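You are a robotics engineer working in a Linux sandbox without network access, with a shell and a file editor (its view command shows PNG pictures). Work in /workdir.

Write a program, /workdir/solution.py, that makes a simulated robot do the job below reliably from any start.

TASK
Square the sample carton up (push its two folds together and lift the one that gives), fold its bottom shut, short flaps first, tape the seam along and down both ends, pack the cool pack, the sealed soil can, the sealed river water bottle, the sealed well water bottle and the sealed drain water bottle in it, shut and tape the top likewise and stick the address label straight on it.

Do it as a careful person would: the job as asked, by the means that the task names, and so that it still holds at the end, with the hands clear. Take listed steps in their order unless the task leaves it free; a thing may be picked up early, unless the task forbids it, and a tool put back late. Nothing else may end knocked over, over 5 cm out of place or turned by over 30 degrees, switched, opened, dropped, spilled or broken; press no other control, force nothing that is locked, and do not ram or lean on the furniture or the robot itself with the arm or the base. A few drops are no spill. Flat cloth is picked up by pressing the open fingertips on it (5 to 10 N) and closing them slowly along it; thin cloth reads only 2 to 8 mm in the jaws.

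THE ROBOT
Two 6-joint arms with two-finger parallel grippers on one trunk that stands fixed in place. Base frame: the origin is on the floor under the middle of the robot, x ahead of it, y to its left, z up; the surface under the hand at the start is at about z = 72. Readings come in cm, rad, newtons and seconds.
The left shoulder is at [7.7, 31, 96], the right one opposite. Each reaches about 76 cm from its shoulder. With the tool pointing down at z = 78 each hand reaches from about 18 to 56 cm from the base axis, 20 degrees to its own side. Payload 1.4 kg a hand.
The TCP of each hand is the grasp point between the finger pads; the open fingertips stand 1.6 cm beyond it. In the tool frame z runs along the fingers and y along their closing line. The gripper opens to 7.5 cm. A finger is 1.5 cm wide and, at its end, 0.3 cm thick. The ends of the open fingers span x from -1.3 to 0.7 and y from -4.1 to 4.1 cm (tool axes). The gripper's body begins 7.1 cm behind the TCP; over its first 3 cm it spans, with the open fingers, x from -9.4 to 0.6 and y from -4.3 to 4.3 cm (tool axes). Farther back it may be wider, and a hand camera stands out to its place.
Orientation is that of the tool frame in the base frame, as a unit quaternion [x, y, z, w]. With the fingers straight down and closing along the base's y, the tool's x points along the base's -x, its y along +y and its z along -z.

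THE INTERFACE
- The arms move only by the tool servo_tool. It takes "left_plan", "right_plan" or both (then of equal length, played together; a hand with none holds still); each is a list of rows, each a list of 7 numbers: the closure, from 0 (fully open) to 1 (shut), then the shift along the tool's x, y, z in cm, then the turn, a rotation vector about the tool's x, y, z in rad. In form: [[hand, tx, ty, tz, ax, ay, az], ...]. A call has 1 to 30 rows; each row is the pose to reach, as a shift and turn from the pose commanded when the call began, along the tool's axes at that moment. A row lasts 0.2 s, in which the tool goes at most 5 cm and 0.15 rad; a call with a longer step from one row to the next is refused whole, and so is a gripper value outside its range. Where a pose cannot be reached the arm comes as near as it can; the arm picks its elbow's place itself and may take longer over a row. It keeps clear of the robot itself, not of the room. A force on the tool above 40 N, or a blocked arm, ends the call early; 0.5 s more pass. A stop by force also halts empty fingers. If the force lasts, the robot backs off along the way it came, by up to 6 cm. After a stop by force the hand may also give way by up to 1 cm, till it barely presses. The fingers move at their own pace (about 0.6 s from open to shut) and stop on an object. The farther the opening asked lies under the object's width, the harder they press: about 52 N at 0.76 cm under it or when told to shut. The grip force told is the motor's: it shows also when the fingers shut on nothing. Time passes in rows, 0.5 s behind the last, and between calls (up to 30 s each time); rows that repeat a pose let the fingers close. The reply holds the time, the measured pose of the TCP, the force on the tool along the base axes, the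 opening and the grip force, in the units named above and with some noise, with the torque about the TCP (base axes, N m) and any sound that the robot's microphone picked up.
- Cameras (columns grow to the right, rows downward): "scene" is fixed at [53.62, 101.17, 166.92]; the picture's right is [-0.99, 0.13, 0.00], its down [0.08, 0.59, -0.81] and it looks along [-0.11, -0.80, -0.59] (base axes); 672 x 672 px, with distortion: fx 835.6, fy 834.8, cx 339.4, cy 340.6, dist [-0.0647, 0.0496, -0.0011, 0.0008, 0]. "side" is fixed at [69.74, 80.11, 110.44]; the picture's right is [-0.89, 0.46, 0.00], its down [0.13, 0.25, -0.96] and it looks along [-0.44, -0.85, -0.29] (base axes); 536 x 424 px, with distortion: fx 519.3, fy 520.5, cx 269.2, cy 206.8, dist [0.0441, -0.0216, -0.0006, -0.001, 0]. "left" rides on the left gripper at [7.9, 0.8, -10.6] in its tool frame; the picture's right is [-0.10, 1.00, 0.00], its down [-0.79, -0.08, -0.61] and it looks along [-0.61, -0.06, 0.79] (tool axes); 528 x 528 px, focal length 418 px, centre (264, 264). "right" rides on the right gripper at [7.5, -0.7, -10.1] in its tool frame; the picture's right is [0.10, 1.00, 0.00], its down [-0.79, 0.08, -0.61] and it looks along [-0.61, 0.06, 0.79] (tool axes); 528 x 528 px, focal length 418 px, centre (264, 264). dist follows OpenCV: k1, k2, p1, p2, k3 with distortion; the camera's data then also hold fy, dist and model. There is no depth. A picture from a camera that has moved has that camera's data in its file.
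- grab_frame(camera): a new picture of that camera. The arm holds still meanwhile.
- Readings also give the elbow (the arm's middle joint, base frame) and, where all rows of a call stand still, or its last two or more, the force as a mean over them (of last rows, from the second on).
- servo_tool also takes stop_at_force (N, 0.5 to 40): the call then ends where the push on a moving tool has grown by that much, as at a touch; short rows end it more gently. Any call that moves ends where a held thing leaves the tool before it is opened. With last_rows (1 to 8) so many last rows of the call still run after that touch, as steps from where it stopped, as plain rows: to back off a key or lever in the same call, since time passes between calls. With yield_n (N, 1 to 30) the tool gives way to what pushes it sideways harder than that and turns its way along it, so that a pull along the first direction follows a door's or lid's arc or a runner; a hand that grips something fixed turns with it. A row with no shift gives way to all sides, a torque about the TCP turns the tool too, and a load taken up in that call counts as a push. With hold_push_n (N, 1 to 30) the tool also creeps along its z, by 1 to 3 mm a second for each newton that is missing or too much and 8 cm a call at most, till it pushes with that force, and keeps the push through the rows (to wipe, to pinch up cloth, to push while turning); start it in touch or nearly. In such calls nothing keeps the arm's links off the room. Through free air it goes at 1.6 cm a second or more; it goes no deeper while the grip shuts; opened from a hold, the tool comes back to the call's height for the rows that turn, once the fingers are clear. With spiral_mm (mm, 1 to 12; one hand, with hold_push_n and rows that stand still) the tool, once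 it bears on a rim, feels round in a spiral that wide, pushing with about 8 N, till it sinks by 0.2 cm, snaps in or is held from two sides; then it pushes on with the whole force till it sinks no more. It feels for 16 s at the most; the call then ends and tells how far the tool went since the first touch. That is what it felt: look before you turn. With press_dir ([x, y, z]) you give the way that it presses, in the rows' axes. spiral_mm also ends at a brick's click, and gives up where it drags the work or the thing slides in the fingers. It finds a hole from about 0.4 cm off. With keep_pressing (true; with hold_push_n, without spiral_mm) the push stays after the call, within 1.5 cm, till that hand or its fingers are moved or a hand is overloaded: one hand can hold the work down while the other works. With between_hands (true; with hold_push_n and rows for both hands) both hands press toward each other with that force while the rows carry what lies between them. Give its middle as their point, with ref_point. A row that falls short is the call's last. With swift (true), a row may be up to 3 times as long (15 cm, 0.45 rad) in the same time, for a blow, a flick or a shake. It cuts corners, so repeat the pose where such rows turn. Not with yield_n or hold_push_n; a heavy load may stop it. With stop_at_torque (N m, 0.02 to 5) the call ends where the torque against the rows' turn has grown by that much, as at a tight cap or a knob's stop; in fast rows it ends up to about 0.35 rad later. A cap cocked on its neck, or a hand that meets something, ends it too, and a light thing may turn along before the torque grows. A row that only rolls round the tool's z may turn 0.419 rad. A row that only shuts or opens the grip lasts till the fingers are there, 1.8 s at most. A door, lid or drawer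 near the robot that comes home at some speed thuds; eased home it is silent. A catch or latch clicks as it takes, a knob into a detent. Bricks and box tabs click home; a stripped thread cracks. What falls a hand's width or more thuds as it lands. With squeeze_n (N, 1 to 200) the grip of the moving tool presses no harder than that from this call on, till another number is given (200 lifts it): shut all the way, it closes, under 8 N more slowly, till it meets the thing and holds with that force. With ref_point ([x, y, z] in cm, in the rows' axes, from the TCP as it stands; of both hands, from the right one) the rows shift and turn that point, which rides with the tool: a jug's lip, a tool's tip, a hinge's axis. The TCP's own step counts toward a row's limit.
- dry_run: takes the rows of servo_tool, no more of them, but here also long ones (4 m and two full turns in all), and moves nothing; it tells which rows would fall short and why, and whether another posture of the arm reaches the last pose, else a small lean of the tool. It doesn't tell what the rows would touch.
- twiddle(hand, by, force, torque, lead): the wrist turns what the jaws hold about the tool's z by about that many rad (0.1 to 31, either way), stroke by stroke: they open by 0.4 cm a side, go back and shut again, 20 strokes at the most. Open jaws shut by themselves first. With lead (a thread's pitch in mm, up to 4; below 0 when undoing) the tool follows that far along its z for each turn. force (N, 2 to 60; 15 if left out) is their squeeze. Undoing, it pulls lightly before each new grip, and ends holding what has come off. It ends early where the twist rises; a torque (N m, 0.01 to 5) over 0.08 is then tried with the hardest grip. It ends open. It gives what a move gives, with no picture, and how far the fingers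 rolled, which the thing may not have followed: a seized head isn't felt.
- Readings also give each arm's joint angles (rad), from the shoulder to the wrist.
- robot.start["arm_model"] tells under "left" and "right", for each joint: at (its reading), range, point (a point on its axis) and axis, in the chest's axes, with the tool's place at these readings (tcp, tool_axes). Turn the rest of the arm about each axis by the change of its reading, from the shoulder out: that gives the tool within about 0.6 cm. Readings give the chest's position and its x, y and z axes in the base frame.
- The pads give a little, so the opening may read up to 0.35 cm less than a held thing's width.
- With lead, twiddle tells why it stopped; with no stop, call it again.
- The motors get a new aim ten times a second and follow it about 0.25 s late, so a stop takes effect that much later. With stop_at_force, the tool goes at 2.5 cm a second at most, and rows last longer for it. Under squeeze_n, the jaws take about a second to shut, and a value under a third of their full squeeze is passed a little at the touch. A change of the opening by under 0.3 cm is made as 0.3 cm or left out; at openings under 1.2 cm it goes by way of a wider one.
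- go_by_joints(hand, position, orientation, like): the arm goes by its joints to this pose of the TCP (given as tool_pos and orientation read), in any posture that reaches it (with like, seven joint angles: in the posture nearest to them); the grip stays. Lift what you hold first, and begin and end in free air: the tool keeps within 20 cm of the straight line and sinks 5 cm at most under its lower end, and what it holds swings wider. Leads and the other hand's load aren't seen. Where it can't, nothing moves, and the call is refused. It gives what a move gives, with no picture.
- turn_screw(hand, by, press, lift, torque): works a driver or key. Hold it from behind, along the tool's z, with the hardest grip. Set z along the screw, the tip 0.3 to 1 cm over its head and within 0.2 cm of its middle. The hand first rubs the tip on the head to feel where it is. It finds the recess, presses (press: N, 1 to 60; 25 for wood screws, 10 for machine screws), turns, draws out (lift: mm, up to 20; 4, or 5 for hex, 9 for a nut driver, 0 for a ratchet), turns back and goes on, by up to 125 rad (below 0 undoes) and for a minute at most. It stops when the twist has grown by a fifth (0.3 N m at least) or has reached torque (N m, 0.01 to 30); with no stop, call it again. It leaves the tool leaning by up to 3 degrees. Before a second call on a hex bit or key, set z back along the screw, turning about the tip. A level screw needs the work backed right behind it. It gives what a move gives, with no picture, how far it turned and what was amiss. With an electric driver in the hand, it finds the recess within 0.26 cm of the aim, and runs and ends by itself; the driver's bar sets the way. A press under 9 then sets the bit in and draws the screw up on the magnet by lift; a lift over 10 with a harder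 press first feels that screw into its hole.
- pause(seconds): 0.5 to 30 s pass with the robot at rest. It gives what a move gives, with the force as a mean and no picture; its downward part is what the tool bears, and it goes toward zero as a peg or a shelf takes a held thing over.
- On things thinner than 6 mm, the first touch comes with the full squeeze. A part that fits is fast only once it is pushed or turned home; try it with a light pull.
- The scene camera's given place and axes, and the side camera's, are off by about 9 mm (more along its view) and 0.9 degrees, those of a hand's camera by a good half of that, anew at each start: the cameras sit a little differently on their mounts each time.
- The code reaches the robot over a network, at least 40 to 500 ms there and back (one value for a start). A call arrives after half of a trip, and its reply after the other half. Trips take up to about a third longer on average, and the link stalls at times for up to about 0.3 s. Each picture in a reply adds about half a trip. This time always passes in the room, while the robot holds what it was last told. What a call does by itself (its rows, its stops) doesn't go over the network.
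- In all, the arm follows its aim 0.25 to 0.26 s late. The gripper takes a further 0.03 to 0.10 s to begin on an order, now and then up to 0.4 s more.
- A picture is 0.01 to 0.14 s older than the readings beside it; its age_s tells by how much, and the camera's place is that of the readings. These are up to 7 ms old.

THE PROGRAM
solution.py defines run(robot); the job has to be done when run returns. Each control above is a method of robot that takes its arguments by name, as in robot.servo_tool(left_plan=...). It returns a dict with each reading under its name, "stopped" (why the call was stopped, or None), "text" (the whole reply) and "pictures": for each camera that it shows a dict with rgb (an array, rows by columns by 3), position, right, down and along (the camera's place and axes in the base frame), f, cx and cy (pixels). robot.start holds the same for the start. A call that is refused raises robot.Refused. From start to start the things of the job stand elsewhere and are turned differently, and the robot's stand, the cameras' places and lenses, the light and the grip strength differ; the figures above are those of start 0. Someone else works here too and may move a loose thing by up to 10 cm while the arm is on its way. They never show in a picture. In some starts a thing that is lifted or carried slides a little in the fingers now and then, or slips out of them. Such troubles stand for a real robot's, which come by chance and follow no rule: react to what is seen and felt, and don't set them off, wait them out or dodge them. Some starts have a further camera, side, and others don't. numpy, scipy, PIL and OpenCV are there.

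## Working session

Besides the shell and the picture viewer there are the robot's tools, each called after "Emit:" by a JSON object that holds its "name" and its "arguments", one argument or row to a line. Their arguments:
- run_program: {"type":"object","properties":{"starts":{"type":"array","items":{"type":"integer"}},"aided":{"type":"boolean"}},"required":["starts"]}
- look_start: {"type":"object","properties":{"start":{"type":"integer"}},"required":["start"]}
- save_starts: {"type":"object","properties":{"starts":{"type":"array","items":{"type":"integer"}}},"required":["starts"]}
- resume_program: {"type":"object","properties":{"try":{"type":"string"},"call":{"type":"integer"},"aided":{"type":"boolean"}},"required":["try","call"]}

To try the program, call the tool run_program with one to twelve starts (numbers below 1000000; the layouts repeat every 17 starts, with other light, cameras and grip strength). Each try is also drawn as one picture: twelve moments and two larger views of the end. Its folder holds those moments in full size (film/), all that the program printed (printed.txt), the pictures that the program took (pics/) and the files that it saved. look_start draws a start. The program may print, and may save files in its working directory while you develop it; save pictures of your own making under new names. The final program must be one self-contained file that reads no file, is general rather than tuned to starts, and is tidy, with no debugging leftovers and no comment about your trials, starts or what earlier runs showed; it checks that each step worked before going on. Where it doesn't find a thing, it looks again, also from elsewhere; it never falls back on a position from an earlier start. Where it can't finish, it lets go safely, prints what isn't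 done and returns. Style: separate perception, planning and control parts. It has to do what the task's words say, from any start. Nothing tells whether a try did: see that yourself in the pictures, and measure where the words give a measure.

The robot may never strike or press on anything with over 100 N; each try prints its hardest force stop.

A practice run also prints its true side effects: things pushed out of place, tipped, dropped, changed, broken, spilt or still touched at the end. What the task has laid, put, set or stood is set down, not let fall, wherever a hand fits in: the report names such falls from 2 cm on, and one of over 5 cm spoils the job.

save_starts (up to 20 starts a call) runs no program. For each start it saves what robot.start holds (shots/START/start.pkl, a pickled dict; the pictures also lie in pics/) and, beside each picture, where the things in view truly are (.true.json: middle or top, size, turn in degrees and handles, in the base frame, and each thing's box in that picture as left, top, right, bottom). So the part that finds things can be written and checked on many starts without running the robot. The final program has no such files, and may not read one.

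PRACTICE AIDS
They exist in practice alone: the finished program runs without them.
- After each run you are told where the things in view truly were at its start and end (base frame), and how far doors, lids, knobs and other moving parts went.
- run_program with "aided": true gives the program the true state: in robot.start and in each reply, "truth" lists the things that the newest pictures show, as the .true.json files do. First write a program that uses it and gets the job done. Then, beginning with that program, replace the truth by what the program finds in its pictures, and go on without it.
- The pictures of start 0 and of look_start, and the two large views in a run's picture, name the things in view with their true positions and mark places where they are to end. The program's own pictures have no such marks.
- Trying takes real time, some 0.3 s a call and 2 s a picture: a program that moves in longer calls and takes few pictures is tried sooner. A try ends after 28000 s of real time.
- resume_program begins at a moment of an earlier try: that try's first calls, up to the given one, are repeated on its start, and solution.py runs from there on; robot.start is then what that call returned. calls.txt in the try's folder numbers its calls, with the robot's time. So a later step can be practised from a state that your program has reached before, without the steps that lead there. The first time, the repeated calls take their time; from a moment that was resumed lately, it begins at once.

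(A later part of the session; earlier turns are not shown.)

Emit:
{"name": "run_program", "arguments": {
  "starts": [0,1,2,3,4,5,6,7,9],
  "aided": true
}}

```text
start 0: the program ran to its end; ended at 102 s after 44 calls; force stops 0; side effects: none; picture: runs/052_start0/film.png
truly, at the start (base frame, cm): sample carton middle [33.1, -17.5, 72.2], turned -135.0 degrees; cool pack middle [42.3, 8.6, 73.2], turned 6.0 degrees; sample carton inside top [29.9, -14.4, 80.3], turned -135.0 degrees; sealed soil can middle [56.1, 17.0, 73.6], turned 168.0 degrees; sealed river water bottle middle [47.8, 19.6, 75.8], turned -160.0 degrees; sealed well water bottle middle [51.8, 4.6, 75.8], turned -162.0 degrees; sealed drain water bottle middle [63.6, 8.0, 75.8], turned 31.0 degrees; address label middle [61.7, -6.6, 79.5], turned -135.0 degrees; sample carton left top flap middle [41.8, -21.2, 72.8], turned to 0.0 degrees (shut 90.0, open 0.0); sample carton front top flap middle [39.5, -24.0, 72.2], turned to 0.0 degrees (shut 90.0, open 0.0); sample carton left wall middle [35.6, -15.1, 72.8], turned to 2.0 degrees (shut 90.0, open 0.0); sample carton back top flap middle [28.2, -35.3, 73.1], turned to 0.0 degrees (shut 90.0, open 0.0); sample carton left bottom flap middle [29.4, -8.9, 72.8], turned to 0.0 degrees (shut 90.0, open 0.0); sample carton back wall middle [21.8, -28.8, 73.1], turned to 178.0 degrees (shut 90.0, open 0.0); sample carton front bottom flap middle [26.6, -11.1, 72.2], turned to 0.0 degrees (shut 90.0, open 0.0); sample carton back bottom flap middle [15.3, -22.4, 73.1], turned to 0.0 degrees (shut 90.0, open 0.0)
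truly, at the end (base frame, cm): sample carton middle [33.1, -17.5, 72.2], turned -135.0 degrees; cool pack middle [42.3, 8.6, 73.2], turned 6.0 degrees; sample carton inside top [29.9, -14.4, 80.3], turned -135.0 degrees; sealed soil can middle [56.1, 17.0, 73.6], turned 168.0 degrees; sealed river water bottle middle [47.8, 19.6, 75.8], turned -160.0 degrees; sealed well water bottle middle [51.8, 4.6, 75.8], turned -162.0 degrees; sealed drain water bottle middle [63.6, 8.0, 75.8], turned 31.0 degrees; address label middle [61.7, -6.6, 79.5], turned -135.0 degrees; label feeder middle [63.6, -8.4, 75.7], turned -135.0 degrees; sample carton left bottom flap middle [29.4, -8.9, 72.8], turned to 0.0 degrees (shut 90.0, open 0.0); sample carton left wall middle [35.6, -15.1, 72.8], turned to 2.0 degrees (shut 90.0, open 0.0); sample carton front bottom flap middle [26.6, -11.1, 72.2], turned to 0.0 degrees (shut 90.0, open 0.0); sample carton left top flap middle [41.8, -21.2, 72.8], turned to 0.0 degrees (shut 90.0, open 0.0)
truly, parts that move: sample carton left top flap turns from 90 (shut) to 0 (open) degrees: 0 at the start, 0 to 0 on the way, 0 at the end; sample carton front top flap turns from 90 (shut) to 0 (open) degrees: 0 at the start, 0 to 0 on the way, 0 at the end; sample carton left wall turns from 90 (shut) to 0 (open) degrees: 2 at the start, 2 to 2 on the way, 2 at the end; sample carton back top flap turns from 90 (shut) to 0 (open) degrees: 0 at the start, 0 to 0 on the way, 0 at the end; sample carton left bottom flap turns from 90 (shut) to 0 (open) degrees: 0 at the start, 0 to 0 on the way, 0 at the end; sample carton back wall turns from 90 (shut) to 0 (open) degrees: 178 at the start, 178 to 178 on the way, 178 at the end; sample carton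 front bottom flap turns from 90 (shut) to 0 (open) degrees: 0 at the start, 0 to 0 on the way, 0 at the end; sample carton back bottom flap turns from 90 (shut) to 0 (open) degrees: 0 at the start, 0 to 0 on the way, 0 at the end

start 1: the program ran to its end; ended at 127 s after 49 calls; force stops 0; side effects: none; picture: runs/052_start1/film.png
truly, at the start (base frame, cm): sample carton middle [25.0, -15.9, 72.2], turned -125.0 degrees; cool pack middle [39.7, 9.2, 73.2], turned 52.0 degrees; sample carton inside top [21.4, -13.4, 80.3], turned -125.0 degrees; sealed soil can middle [53.3, 19.9, 73.6], turned -119.0 degrees; sealed river water bottle middle [32.0, 12.6, 75.8], turned 25.0 degrees; sealed well water bottle middle [35.2, -3.2, 75.8], turned 62.0 degrees; sealed drain water bottle middle [46.5, -6.7, 75.8], turned 28.0 degrees; address label middle [50.0, 6.5, 79.5], turned -146.0 degrees; sample carton left wall middle [27.0, -13.0, 72.8], turned to 2.0 degrees (shut 90.0, open 0.0); sample carton left top flap middle [34.2, -18.0, 72.8], turned to 0.0 degrees (shut 90.0, open 0.0); sample carton front top flap middle [32.6, -21.1, 72.2], turned to 0.0 degrees (shut 90.0, open 0.0); sample carton left bottom flap middle [19.8, -8.1, 72.8], turned to 0.0 degrees (shut 90.0, open 0.0); sample carton front bottom flap middle [17.5, -10.7, 72.2], turned to 0.0 degrees (shut 90.0, open 0.0); sample carton back wall middle [15.9, -29.1, 73.1], turned to 178.0 degrees (shut 90.0, open 0.0); sample carton back top flap middle [23.5, -34.3, 73.1], turned to 0.0 degrees (shut 90.0, open 0.0); label feeder middle [51.5, 4.3, 75.7], turned -146.0 degrees
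truly, at the end (base frame, cm): sample carton middle [25.0, -15.9, 72.2], turned -125.0 degrees; cool pack middle [39.7, 9.2, 73.2], turned 52.0 degrees; sample carton inside top [21.4, -13.4, 80.3], turned -125.0 degrees; sealed soil can middle [53.3, 19.9, 73.6], turned -119.0 degrees; sealed river water bottle middle [32.0, 12.6, 75.8], turned 25.0 degrees; sealed well water bottle middle [35.2, -3.2, 75.8], turned 62.0 degrees; sealed drain water bottle middle [46.5, -6.7, 75.8], turned 28.0 degrees; address label middle [50.0, 6.5, 79.5], turned -146.0 degrees; sample carton left wall middle [27.0, -13.0, 72.8], turned to 2.0 degrees (shut 90.0, open 0.0); sample carton left bottom flap middle [19.8, -8.1, 72.8], turned to 0.0 degrees (shut 90.0, open 0.0); sample carton left top flap middle [34.2, -18.0, 72.8], turned to 0.0 degrees (shut 90.0, open 0.0); sample carton front bottom flap middle [17.5, -10.7, 72.2], turned to 0.0 degrees (shut 90.0, open 0.0); sample carton front top flap middle [32.6, -21.1, 72.2], turned to 0.0 degrees (shut 90.0, open 0.0); label feeder middle [51.5, 4.3, 75.7], turned -146.0 degrees
truly, parts that move: sample carton left wall turns from 90 (shut) to 0 (open) degrees: 2 at the start, 2 to 2 on the way, 2 at the end; sample carton left top flap turns from 90 (shut) to 0 (open) degrees: 0 at the start, 0 to 0 on the way, 0 at the end; sample carton front top flap turns from 90 (shut) to 0 (open) degrees: 0 at the start, 0 to 0 on the way, 0 at the end; sample carton left bottom flap turns from 90 (shut) to 0 (open) degrees: 0 at the start, 0 to 0 on the way, 0 at the end; sample carton front bottom flap turns from 90 (shut) to 0 (open) degrees: 0 at the start, 0 to 0 on the way, 0 at the end; sample carton back wall turns from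 90 (shut) to 0 (open) degrees: 178 at the start, 178 to 178 on the way, 178 at the end; sample carton back top flap turns from 90 (shut) to 0 (open) degrees: 0 at the start, 0 to 0 on the way, 0 at the end; sample carton back bottom flap turns from 90 (shut) to 0 (open) degrees: 0 at the start, 0 to 0 on the way, 0 at the end

start 2: the program ran to its end; ended at 115 s after 47 calls; force stops 0; side effects: none; picture: runs/052_start2/film.png
truly, at the start (base frame, cm): sample carton middle [33.2, -16.5, 72.2], turned -104.0 degrees; cool pack middle [47.6, 2.4, 73.2], turned 16.0 degrees; sample carton inside top [28.9, -15.4, 80.3], turned -104.0 degrees; sealed soil can middle [67.9, 14.2, 73.6], turned -102.0 degrees; sealed river water bottle middle [54.5, -6.1, 75.8], turned -73.0 degrees; sealed well water bottle middle [54.8, 12.8, 75.8], turned 154.0 degrees; sealed drain water bottle middle [60.1, -13.7, 75.8], turned -106.0 degrees; address label middle [67.8, -4.5, 79.5], turned -141.0 degrees; sample carton left wall middle [34.1, -13.1, 72.8], turned to 2.0 degrees (shut 90.0, open 0.0); sample carton left top flap middle [42.6, -15.2, 72.8], turned to 0.0 degrees (shut 90.0, open 0.0); sample carton front top flap middle [42.1, -18.7, 72.2], turned to 0.0 degrees (shut 90.0, open 0.0); sample carton left bottom flap middle [25.6, -10.9, 72.8], turned to 0.0 degrees (shut 90.0, open 0.0); sample carton front bottom flap middle [24.4, -14.2, 72.2], turned to 0.0 degrees (shut 90.0, open 0.0); sample carton back wall middle [29.3, -32.0, 73.1], turned to 178.0 degrees (shut 90.0, open 0.0); sample carton back top flap middle [38.1, -34.2, 73.1], turned to 0.0 degrees (shut 90.0, open 0.0); sample carton back bottom flap middle [20.4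, -29.7, 73.1], turned to 0.0 degrees (shut 90.0, open 0.0)
truly, at the end (base frame, cm): sample carton middle [33.2, -16.5, 72.2], turned -104.0 degrees; cool pack middle [47.6, 2.4, 73.2], turned 16.0 degrees; sample carton inside top [28.9, -15.4, 80.3], turned -104.0 degrees; sealed soil can middle [67.9, 14.2, 73.6], turned -102.0 degrees; sealed river water bottle middle [54.5, -6.1, 75.8], turned -73.0 degrees; sealed well water bottle middle [54.8, 12.8, 75.8], turned 154.0 degrees; sealed drain water bottle middle [60.1, -13.7, 75.8], turned -106.0 degrees; address label middle [67.8, -4.5, 79.5], turned -141.0 degrees; sample carton left wall middle [34.1, -13.1, 72.8], turned to 2.0 degrees (shut 90.0, open 0.0); sample carton left top flap middle [42.6, -15.2, 72.8], turned to 0.0 degrees (shut 90.0, open 0.0); sample carton front top flap middle [42.1, -18.7, 72.2], turned to 0.0 degrees (shut 90.0, open 0.0); sample carton left bottom flap middle [25.6, -10.9, 72.8], turned to 0.0 degrees (shut 90.0, open 0.0); sample carton front bottom flap middle [24.4, -14.2, 72.2], turned to 0.0 degrees (shut 90.0, open 0.0); sample carton back wall middle [29.3, -32.0, 73.1], turned to 178.0 degrees (shut 90.0, open 0.0); sample carton back top flap middle [38.1, -34.2, 73.1], turned to 0.0 degrees (shut 90.0, open 0.0); sample carton back bottom flap middle [20.4, -29.7, 73.1], turned to 0.0 degrees (shut 90.0, open 0.0)
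truly, parts that move: sample carton left wall turns from 90 (shut) to 0 (open) degrees: 2 at the start, 2 to 2 on the way, 2 at the end; sample carton left top flap turns from 90 (shut) to 0 (open) degrees: 0 at the start, 0 to 0 on the way, 0 at the end; sample carton front top flap turns from 90 (shut) to 0 (open) degrees: 0 at the start, 0 to 0 on the way, 0 at the end; sample carton left bottom flap turns from 90 (shut) to 0 (open) degrees: 0 at the start, 0 to 0 on the way, 0 at the end; sample carton front bottom flap turns from 90 (shut) to 0 (open) degrees: 0 at the start, 0 to 0 on the way, 0 at the end; sample carton back wall turns from 90 (shut) to 0 (open) degrees: 178 at the start, 178 to 178 on the way, 178 at the end; sample carton back top flap turns from 90 (shut) to 0 (open) degrees: 0 at the start, 0 to 0 on the way, 0 at the end; sample carton back bottom flap turns from 90 (shut) to 0 (open) degrees: 0 at the start, 0 to 0 on the way, 0 at the end

start 3: the program ran to its end; ended at 88 s after 43 calls; force stops 0; side effects: none; picture: runs/052_start3/film.png
truly, at the start (base frame, cm): sample carton middle [24.7, -11.0, 72.2], turned -143.0 degrees; cool pack middle [38.9, 5.0, 73.2], turned 77.0 degrees; sample carton inside top [22.0, -7.4, 80.3], turned -143.0 degrees; sealed soil can middle [51.6, 17.6, 73.6], turned -55.0 degrees; sealed river water bottle middle [50.0, -3.5, 75.8], turned 24.0 degrees; sealed well water bottle middle [56.8, 5.3, 75.8], turned -70.0 degrees; sealed drain water bottle middle [64.6, 8.0, 75.8], turned -101.0 degrees; address label middle [56.8, -11.4, 79.5], turned -133.0 degrees; sample carton left top flap middle [32.7, -15.9, 72.8], turned to 0.0 degrees (shut 90.0, open 0.0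); sample carton front top flap middle [30.1, -18.3, 72.2], turned to 0.0 degrees (shut 90.0, open 0.0); sample carton left wall middle [27.5, -8.9, 72.8], turned to 2.0 degrees (shut 90.0, open 0.0); sample carton back top flap middle [17.3, -27.9, 73.1], turned to 0.0 degrees (shut 90.0, open 0.0); sample carton left bottom flap middle [22.2, -1.9, 72.8], turned to 0.0 degrees (shut 90.0, open 0.0); label feeder middle [58.7, -13.2, 75.7], turned -133.0 degrees; sample carton front bottom flap middle [19.2, -3.7, 72.2], turned to 0.0 degrees (shut 90.0, open 0.0); sample carton back wall middle [11.8, -20.6, 73.1], turned to 178.0 degrees (shut 90.0, open 0.0)
truly, at the end (base frame, cm): sample carton middle [24.7, -11.0, 72.2], turned -143.0 degrees; cool pack middle [38.9, 5.0, 73.2], turned 77.0 degrees; sample carton inside top [22.0, -7.4, 80.3], turned -143.0 degrees; sealed soil can middle [51.6, 17.6, 73.6], turned -55.0 degrees; sealed river water bottle middle [50.0, -3.5, 75.8], turned 24.0 degrees; sealed well water bottle middle [56.8, 5.3, 75.8], turned -70.0 degrees; sealed drain water bottle middle [64.6, 8.0, 75.8], turned -101.0 degrees; address label middle [56.8, -11.4, 79.5], turned -133.0 degrees; sample carton left top flap middle [32.7, -15.9, 72.8], turned to 0.0 degrees (shut 90.0, open 0.0); sample carton left wall middle [27.5, -8.9, 72.8], turned to 2.0 degrees (shut 90.0, open 0.0); sample carton front top flap middle [30.1, -18.3, 72.2], turned to 0.0 degrees (shut 90.0, open 0.0); sample carton left bottom flap middle [22.2, -1.9, 72.8], turned to 0.0 degrees (shut 90.0, open 0.0); sample carton front bottom flap middle [19.2, -3.7, 72.2], turned to 0.0 degrees (shut 90.0, open 0.0); sample carton back top flap middle [17.3, -27.9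, 73.1], turned to 0.0 degrees (shut 90.0, open 0.0); sample carton back wall middle [11.8, -20.6, 73.1], turned to 178.0 degrees (shut 90.0, open 0.0); sample carton back bottom flap middle [6.4, -13.3, 73.1], turned to 0.0 degrees (shut 90.0, open 0.0)
truly, parts that move: sample carton left top flap turns from 90 (shut) to 0 (open) degrees: 0 at the start, 0 to 0 on the way, 0 at the end; sample carton front top flap turns from 90 (shut) to 0 (open) degrees: 0 at the start, 0 to 0 on the way, 0 at the end; sample carton left wall turns from 90 (shut) to 0 (open) degrees: 2 at the start, 2 to 2 on the way, 2 at the end; sample carton back top flap turns from 90 (shut) to 0 (open) degrees: 0 at the start, 0 to 0 on the way, 0 at the end; sample carton left bottom flap turns from 90 (shut) to 0 (open) degrees: 0 at the start, 0 to 0 on the way, 0 at the end; sample carton front bottom flap turns from 90 (shut) to 0 (open) degrees: 0 at the start, 0 to 0 on the way, 0 at the end; sample carton back wall turns from 90 (shut) to 0 (open) degrees: 178 at the start, 178 to 178 on the way, 178 at the end; sample carton back bottom flap turns from 90 (shut) to 0 (open) degrees: 0 at the start, 0 to 0 on the way, 0 at the end

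start 4: the program ran to its end; ended at 108 s after 45 calls; force stops 0; side effects: none; picture: runs/052_start4/film.png
truly, at the start (base frame, cm): sample carton middle [32.4, -5.6, 72.2], turned -122.0 degrees; cool pack middle [50.1, 14.2, 73.2], turned -134.0 degrees; sample carton inside top [28.6, -3.3, 80.3], turned -122.0 degrees; sealed soil can middle [57.4, -2.0, 73.6], turned 33.0 degrees; sealed river water bottle middle [61.7, -16.3, 75.8], turned -38.0 degrees; sealed well water bottle middle [52.5, 6.5, 75.8], turned -76.0 degrees; sealed drain water bottle middle [45.9, 20.4, 75.8], turned -93.0 degrees; address label middle [69.2, -2.7, 79.5], turned -128.0 degrees; carton leaflet middle [31.1, -64.2, 85.3], turned -134.0 degrees; sample carton left bottom flap middle [26.8, 2.0, 72.8], turned to 0.0 degrees (shut 90.0, open 0.0); sample carton left wall middle [34.2, -2.7, 72.8], turned to 2.0 degrees (shut 90.0, open 0.0); sample carton front bottom flap middle [24.6, -0.8, 72.2], turned to 0.0 degrees (shut 90.0, open 0.0); red tape gun middle [8.2, -47.2, 74.9], turned -35.0 degrees; sample carton left top flap middle [41.6, -7.3, 72.8], turned to 0.0 degrees (shut 90.0, open 0.0); sample carton right top flap middle [29.4, -26.8, 72.5], turned to -0.0 degrees (shut 90.0, open 0.0); sample carton back top flap middle [31.6, -24.0, 73.1], turned to 0.0 degrees (shut 90.0, open 0.0)
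truly, at the end (base frame, cm): sample carton middle [32.4, -5.6, 72.2], turned -122.0 degrees; cool pack middle [50.1, 14.2, 73.2], turned -134.0 degrees; sample carton inside top [28.6, -3.3, 80.3], turned -122.0 degrees; sealed soil can middle [57.4, -2.0, 73.6], turned 33.0 degrees; sealed river water bottle middle [61.7, -16.3, 75.8], turned -38.0 degrees; sealed well water bottle middle [52.5, 6.5, 75.8], turned -76.0 degrees; sealed drain water bottle middle [45.9, 20.4, 75.8], turned -93.0 degrees; address label middle [69.2, -2.7, 79.5], turned -128.0 degrees; sample carton left top flap middle [41.6, -7.3, 72.8], turned to 0.0 degrees (shut 90.0, open 0.0); sample carton front top flap middle [40.1, -10.5, 72.2], turned to 0.0 degrees (shut 90.0, open 0.0); sample carton left wall middle [34.2, -2.7, 72.8], turned to 2.0 degrees (shut 90.0, open 0.0); sample carton back top flap middle [31.6, -24.0, 73.1], turned to 0.0 degrees (shut 90.0, open 0.0)
truly, parts that move: sample carton left bottom flap turns from 90 (shut) to 0 (open) degrees: 0 at the start, 0 to 0 on the way, 0 at the end; sample carton left wall turns from 90 (shut) to 0 (open) degrees: 2 at the start, 2 to 2 on the way, 2 at the end; sample carton front bottom flap turns from 90 (shut) to 0 (open) degrees: 0 at the start, 0 to 0 on the way, 0 at the end; sample carton left top flap turns from 90 (shut) to 0 (open) degrees: 0 at the start, 0 to 0 on the way, 0 at the end; sample carton right top flap turns from 90 (shut) to 0 (open) degrees: -0 at the start, -0 to -0 on the way, -0 at the end; sample carton back top flap turns from 90 (shut) to 0 (open) degrees: 0 at the start, 0 to 0 on the way, 0 at the end; sample carton back wall turns from 90 (shut) to 0 (open) degrees: 178 at the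 start, 178 to 178 on the way, 178 at the end; sample carton front top flap turns from 90 (shut) to 0 (open) degrees: 0 at the start, 0 to 0 on the way, 0 at the end

start 5: the program ran to its end; ended at 123 s after 48 calls; force stops 0; side effects: none; picture: runs/052_start5/film.png
truly, at the start (base frame, cm): sample carton middle [28.4, -18.5, 72.2], turned -131.0 degrees; cool pack middle [40.5, 4.5, 73.2], turned 42.0 degrees; sample carton inside top [25.0, -15.6, 80.3], turned -131.0 degrees; sealed soil can middle [43.3, 16.9, 73.6], turned -41.0 degrees; sealed river water bottle middle [43.6, -6.6, 75.8], turned -33.0 degrees; sealed well water bottle middle [51.0, 10.0, 75.8], turned 111.0 degrees; sealed drain water bottle middle [49.2, 23.2, 75.8], turned 48.0 degrees; address label middle [61.1, -0.7, 79.5], turned -171.0 degrees; sample carton left wall middle [30.7, -15.9, 72.8], turned to 2.0 degrees (shut 90.0, open 0.0); sample carton left bottom flap middle [24.1, -10.1, 72.8], turned to 0.0 degrees (shut 90.0, open 0.0); sample carton left top flap middle [37.3, -21.6, 72.8], turned to 0.0 degrees (shut 90.0, open 0.0); sample carton front bottom flap middle [21.5, -12.5, 72.2], turned to 0.0 degrees (shut 90.0, open 0.0); sample carton front top flap middle [35.2, -24.5, 72.2], turned to 0.0 degrees (shut 90.0, open 0.0); sample carton back wall middle [17.9, -30.6, 73.1], turned to 178.0 degrees (shut 90.0, open 0.0); sample carton back bottom flap middle [11.0, -24.6, 73.1], turned to 0.0 degrees (shut 90.0, open 0.0); sample carton back top flap middle [24.7, -36.6, 73.1], turned to 0.0 degrees (shut 90.0, open 0.0)
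truly, at the end (base frame, cm): sample carton middle [28.4, -18.5, 72.2], turned -131.0 degrees; cool pack middle [40.5, 4.5, 73.2], turned 42.0 degrees; sample carton inside top [25.0, -15.6, 80.3], turned -131.0 degrees; sealed soil can middle [43.3, 16.9, 73.6], turned -41.0 degrees; sealed river water bottle middle [43.6, -6.6, 75.8], turned -33.0 degrees; sealed well water bottle middle [51.0, 10.0, 75.8], turned 111.0 degrees; sealed drain water bottle middle [49.2, 23.2, 75.8], turned 48.0 degrees; address label middle [61.1, -0.7, 79.5], turned -171.0 degrees; sample carton left bottom flap middle [24.1, -10.1, 72.8], turned to 0.0 degrees (shut 90.0, open 0.0); sample carton front bottom flap middle [21.5, -12.5, 72.2], turned to 0.0 degrees (shut 90.0, open 0.0); sample carton left wall middle [30.7, -15.9, 72.8], turned to 2.0 degrees (shut 90.0, open 0.0); sample carton left top flap middle [37.3, -21.6, 72.8], turned to 0.0 degrees (shut 90.0, open 0.0)
truly, parts that move: sample carton left wall turns from 90 (shut) to 0 (open) degrees: 2 at the start, 2 to 2 on the way, 2 at the end; sample carton left bottom flap turns from 90 (shut) to 0 (open) degrees: 0 at the start, 0 to 0 on the way, 0 at the end; sample carton left top flap turns from 90 (shut) to 0 (open) degrees: 0 at the start, 0 to 0 on the way, 0 at the end; sample carton front bottom flap turns from 90 (shut) to 0 (open) degrees: 0 at the start, 0 to 0 on the way, 0 at the end; sample carton front top flap turns from 90 (shut) to 0 (open) degrees: 0 at the start, 0 to 0 on the way, 0 at the end; sample carton back wall turns from 90 (shut) to 0 (open) degrees: 178 at the start, 178 to 178 on the way, 178 at the end; sample carton back bottom flap turns from 90 (shut) to 0 (open) degrees: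 0 at the start, 0 to 0 on the way, 0 at the end; sample carton back top flap turns from 90 (shut) to 0 (open) degrees: 0 at the start, 0 to 0 on the way, 0 at the end

start 6: the program ran to its end; ended at 91 s after 43 calls; force stops 0; side effects: none; picture: runs/052_start6/film.png
truly, at the start (base frame, cm): sample carton middle [51.9, -13.0, 72.2], turned -142.0 degrees; cool pack middle [50.3, 12.7, 73.2], turned 96.0 degrees; sample carton inside top [49.2, -9.5, 80.3], turned -142.0 degrees; sealed soil can middle [62.2, 18.0, 73.6], turned 123.0 degrees; sealed river water bottle middle [63.3, 3.5, 75.8], turned 104.0 degrees; sealed well water bottle middle [73.2, 6.0, 75.8], turned 29.0 degrees; sealed drain water bottle middle [73.4, 21.7, 75.8], turned -78.0 degrees; address label middle [77.9, -6.7, 79.5], turned -158.0 degrees; sample carton back bottom flap middle [33.7, -15.8, 73.1], turned to 0.0 degrees (shut 90.0, open 0.0); sample carton back wall middle [39.4, -22.9, 73.1], turned to 178.0 degrees (shut 90.0, open 0.0); sample carton right wall middle [36.6, -25.1, 72.5], turned to 2.0 degrees (shut 90.0, open 0.0); sample carton front bottom flap middle [46.3, -5.9, 72.2], turned to 0.0 degrees (shut 90.0, open 0.0); sample carton left bottom flap middle [49.3, -4.0, 72.8], turned to 0.0 degrees (shut 90.0, open 0.0); sample carton back top flap middle [45.1, -30.1, 73.1], turned to 0.0 degrees (shut 90.0, open 0.0); sample carton right top flap middle [42.1, -32.0, 72.5], turned to -0.0 degrees (shut 90.0, open 0.0); sample carton left wall middle [54.7, -10.8, 72.8], turned to 2.0 degrees (shut 90.0, open 0.0)
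truly, at the end (base frame, cm): sample carton middle [51.9, -13.0, 72.2], turned -142.0 degrees; cool pack middle [50.3, 12.7, 73.2], turned 96.0 degrees; sample carton inside top [49.2, -9.5, 80.3], turned -142.0 degrees; sealed soil can middle [62.2, 18.0, 73.6], turned 123.0 degrees; sealed river water bottle middle [63.3, 3.5, 75.8], turned 104.0 degrees; sealed well water bottle middle [73.2, 6.0, 75.8], turned 29.0 degrees; sealed drain water bottle middle [73.4, 21.7, 75.8], turned -78.0 degrees; address label middle [77.9, -6.7, 79.5], turned -158.0 degrees; sample carton left bottom flap middle [49.3, -4.0, 72.8], turned to 0.0 degrees (shut 90.0, open 0.0); sample carton front bottom flap middle [46.3, -5.9, 72.2], turned to 0.0 degrees (shut 90.0, open 0.0); sample carton left wall middle [54.7, -10.8, 72.8], turned to 2.0 degrees (shut 90.0, open 0.0); sample carton back bottom flap middle [33.7, -15.8, 73.1], turned to 0.0 degrees (shut 90.0, open 0.0); sample carton right bottom flap middle [31.2, -18.3, 72.5], turned to -0.0 degrees (shut 90.0, open 0.0); sample carton back wall middle [39.4, -22.9, 73.1], turned to 178.0 degrees (shut 90.0, open 0.0); sample carton left top flap middle [60.1, -17.7, 72.8], turned to 0.0 degrees (shut 90.0, open 0.0); sample carton front top flap middle [57.6, -20.2, 72.2], turned to 0.0 degrees (shut 90.0, open 0.0)
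truly, parts that move: sample carton back bottom flap turns from 90 (shut) to 0 (open) degrees: 0 at the start, 0 to 0 on the way, 0 at the end; sample carton back wall turns from 90 (shut) to 0 (open) degrees: 178 at the start, 178 to 178 on the way, 178 at the end; sample carton right wall turns from 90 (shut) to 0 (open) degrees: 2 at the start, 2 to 2 on the way, 2 at the end; sample carton front bottom flap turns from 90 (shut) to 0 (open) degrees: 0 at the start, 0 to 0 on the way, 0 at the end; sample carton left bottom flap turns from 90 (shut) to 0 (open) degrees: 0 at the start, 0 to 0 on the way, 0 at the end; sample carton back top flap turns from 90 (shut) to 0 (open) degrees: 0 at the start, 0 to 0 on the way, 0 at the end; sample carton right top flap turns from 90 (shut) to 0 (open) degrees: -0 at the start, -0 to -0 on the way, -0 at the end; sample carton left wall turns from 90 (shut) to 0 (open) degrees: 2 at the start, 2 to 2 on the way, 2 at the end

start 7: the program ran to its end; ended at 104 s after 46 calls; force stops 0; side effects: none; picture: runs/052_start7/film.png
truly, at the start (base frame, cm): sample carton middle [36.3, 14.1, 72.2], turned -70.0 degrees; cool pack middle [31.0, 35.9, 73.2], turned -28.0 degrees; sample carton inside top [32.1, 12.6, 80.3], turned -70.0 degrees; sealed soil can middle [43.6, 46.7, 73.6], turned -84.0 degrees; sealed river water bottle middle [56.0, 19.3, 75.8], turned 133.0 degrees; sealed well water bottle middle [48.2, 33.5, 75.8], turned 167.0 degrees; sealed drain water bottle middle [55.4, 54.7, 75.8], turned 44.0 degrees; address label middle [58.8, 42.0, 79.5], turned -82.0 degrees; red tape gun middle [44.2, -27.6, 74.9], turned 10.0 degrees; sample carton right bottom flap middle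 [34.6, -7.2, 72.5], turned to -0.0 degrees (shut 90.0, open 0.0); sample carton back bottom flap middle [33.1, -4.0, 73.1], turned to 0.0 degrees (shut 90.0, open 0.0); sample carton right wall middle [42.9, -4.3, 72.5], turned to 2.0 degrees (shut 90.0, open 0.0); sample carton back wall middle [41.7, -1.0, 73.1], turned to 178.0 degrees (shut 90.0, open 0.0)
truly, at the end (base frame, cm): sample carton middle [36.3, 14.1, 72.2], turned -70.0 degrees; cool pack middle [31.0, 35.9, 73.2], turned -28.0 degrees; sample carton inside top [32.1, 12.6, 80.3], turned -70.0 degrees; sealed soil can middle [43.6, 46.7, 73.6], turned -84.0 degrees; sealed river water bottle middle [56.0, 19.3, 75.8], turned 133.0 degrees; sealed well water bottle middle [48.2, 33.5, 75.8], turned 167.0 degrees; sealed drain water bottle middle [55.4, 54.7, 75.8], turned 44.0 degrees; address label middle [58.8, 42.0, 79.5], turned -82.0 degrees; sample carton left wall middle [35.2, 17.4, 72.8], turned to 2.0 degrees (shut 90.0, open 0.0); sample carton left bottom flap middle [26.9, 14.5, 72.8], turned to 0.0 degrees (shut 90.0, open 0.0); sample carton front bottom flap middle [27.7, 11.0, 72.2], turned to 0.0 degrees (shut 90.0, open 0.0); sample carton left top flap middle [43.4, 20.3, 72.8], turned to 0.0 degrees (shut 90.0, open 0.0); sample carton front top flap middle [45.0, 17.1, 72.2], turned to 0.0 degrees (shut 90.0, open 0.0); sample carton back wall middle [41.7, -1.0, 73.1], turned to 178.0 degrees (shut 90.0, open 0.0); sample carton back bottom flap middle [33.1, -4.0, 73.1], turned to 0.0 degrees (shut 90.0, open 0.0); sample carton back top flap middle [50.3, 2.1, 73.1], turned to 0.0 degrees (shut 90.0, open 0.0)
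truly, parts that move: sample carton right bottom flap turns from 90 (shut) to 0 (open) degrees: -0 at the start, -0 to -0 on the way, -0 at the end; sample carton back bottom flap turns from 90 (shut) to 0 (open) degrees: 0 at the start, 0 to 0 on the way, 0 at the end; sample carton right wall turns from 90 (shut) to 0 (open) degrees: 2 at the start, 2 to 2 on the way, 2 at the end; sample carton back wall turns from 90 (shut) to 0 (open) degrees: 178 at the start, 178 to 178 on the way, 178 at the end; sample carton left top flap turns from 90 (shut) to 0 (open) degrees: 0 at the start, 0 to 0 on the way, 0 at the end; sample carton left wall turns from 90 (shut) to 0 (open) degrees: 2 at the start, 2 to 2 on the way, 2 at the end; sample carton front top flap turns from 90 (shut) to 0 (open) degrees: 0 at the start, 0 to 0 on the way, 0 at the end; sample carton left bottom flap turns from 90 (shut) to 0 (open) degrees: 0 at the start, 0 to 0 on the way, 0 at the end

start 9: the program ran to its end; ended at 94 s after 45 calls; force stops 0; side effects: none; picture: runs/052_start9/film.png
truly, at the start (base frame, cm): sample carton middle [44.1, 6.8, 72.2], turned -81.0 degrees; cool pack middle [52.5, 51.9, 73.2], turned -161.0 degrees; sample carton inside top [39.7, 6.1, 80.3], turned -81.0 degrees; sealed soil can middle [40.6, 45.8, 73.6], turned -148.0 degrees; sealed river water bottle middle [35.0, 25.3, 75.8], turned 110.0 degrees; sealed well water bottle middle [45.4, 22.9, 75.8], turned 15.0 degrees; sealed drain water bottle middle [31.4, 45.3, 75.8], turned -11.0 degrees; address label middle [58.7, 37.9, 79.5], turned -81.0 degrees; sample carton left bottom flap middle [34.9, 8.8, 72.8], turned to 0.0 degrees (shut 90.0, open 0.0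); sample carton front bottom flap middle [35.1, 5.3, 72.2], turned to 0.0 degrees (shut 90.0, open 0.0); sample carton left wall middle [43.5, 10.2, 72.8], turned to 2.0 degrees (shut 90.0, open 0.0); sample carton back bottom flap middle [37.7, -10.5, 73.1], turned to 0.0 degrees (shut 90.0, open 0.0); sample carton right bottom flap middle [38.6, -13.9, 72.5], turned to -0.0 degrees (shut 90.0, open 0.0); sample carton back wall middle [46.7, -9.0, 73.1], turned to 178.0 degrees (shut 90.0, open 0.0); sample carton left top flap middle [52.2, 11.6, 72.8], turned to 0.0 degrees (shut 90.0, open 0.0); sample carton right wall middle [47.2, -12.5, 72.5], turned to 2.0 degrees (shut 90.0, open 0.0)
truly, at the end (base frame, cm): cool pack middle [52.5, 51.9, 73.2], turned -161.0 degrees; sample carton inside top [39.7, 6.1, 80.3], turned -81.0 degrees; sealed soil can middle [40.6, 45.8, 73.6], turned -148.0 degrees; sealed river water bottle middle [35.0, 25.3, 75.8], turned 110.0 degrees; sealed well water bottle middle [45.4, 22.9, 75.8], turned 15.0 degrees; sealed drain water bottle middle [31.4, 45.3, 75.8], turned -11.0 degrees; address label middle [58.7, 37.9, 79.5], turned -81.0 degrees; sample carton left bottom flap middle [34.9, 8.8, 72.8], turned to 0.0 degrees (shut 90.0, open 0.0); sample carton front bottom flap middle [35.1, 5.3, 72.2], turned to 0.0 degrees (shut 90.0, open 0.0); sample carton left wall middle [43.5, 10.2, 72.8], turned to 2.0 degrees (shut 90.0, open 0.0)
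truly, parts that move: sample carton left bottom flap turns from 90 (shut) to 0 (open) degrees: 0 at the start, 0 to 0 on the way, 0 at the end; sample carton front bottom flap turns from 90 (shut) to 0 (open) degrees: 0 at the start, 0 to 0 on the way, 0 at the end; sample carton left wall turns from 90 (shut) to 0 (open) degrees: 2 at the start, 2 to 2 on the way, 2 at the end; sample carton back bottom flap turns from 90 (shut) to 0 (open) degrees: 0 at the start, 0 to 0 on the way, 0 at the end; sample carton right bottom flap turns from 90 (shut) to 0 (open) degrees: -0 at the start, -0 to -0 on the way, -0 at the end; sample carton back wall turns from 90 (shut) to 0 (open) degrees: 178 at the start, 178 to 178 on the way, 178 at the end; sample carton left top flap turns from 90 (shut) to 0 (open) degrees: 0 at the start, 0 to 0 on the way, 0 at the end; sample carton right wall turns from 90 (shut) to 0 (open) degrees: 2 at the start, 2 to 2 on the way, 2 at the end
```

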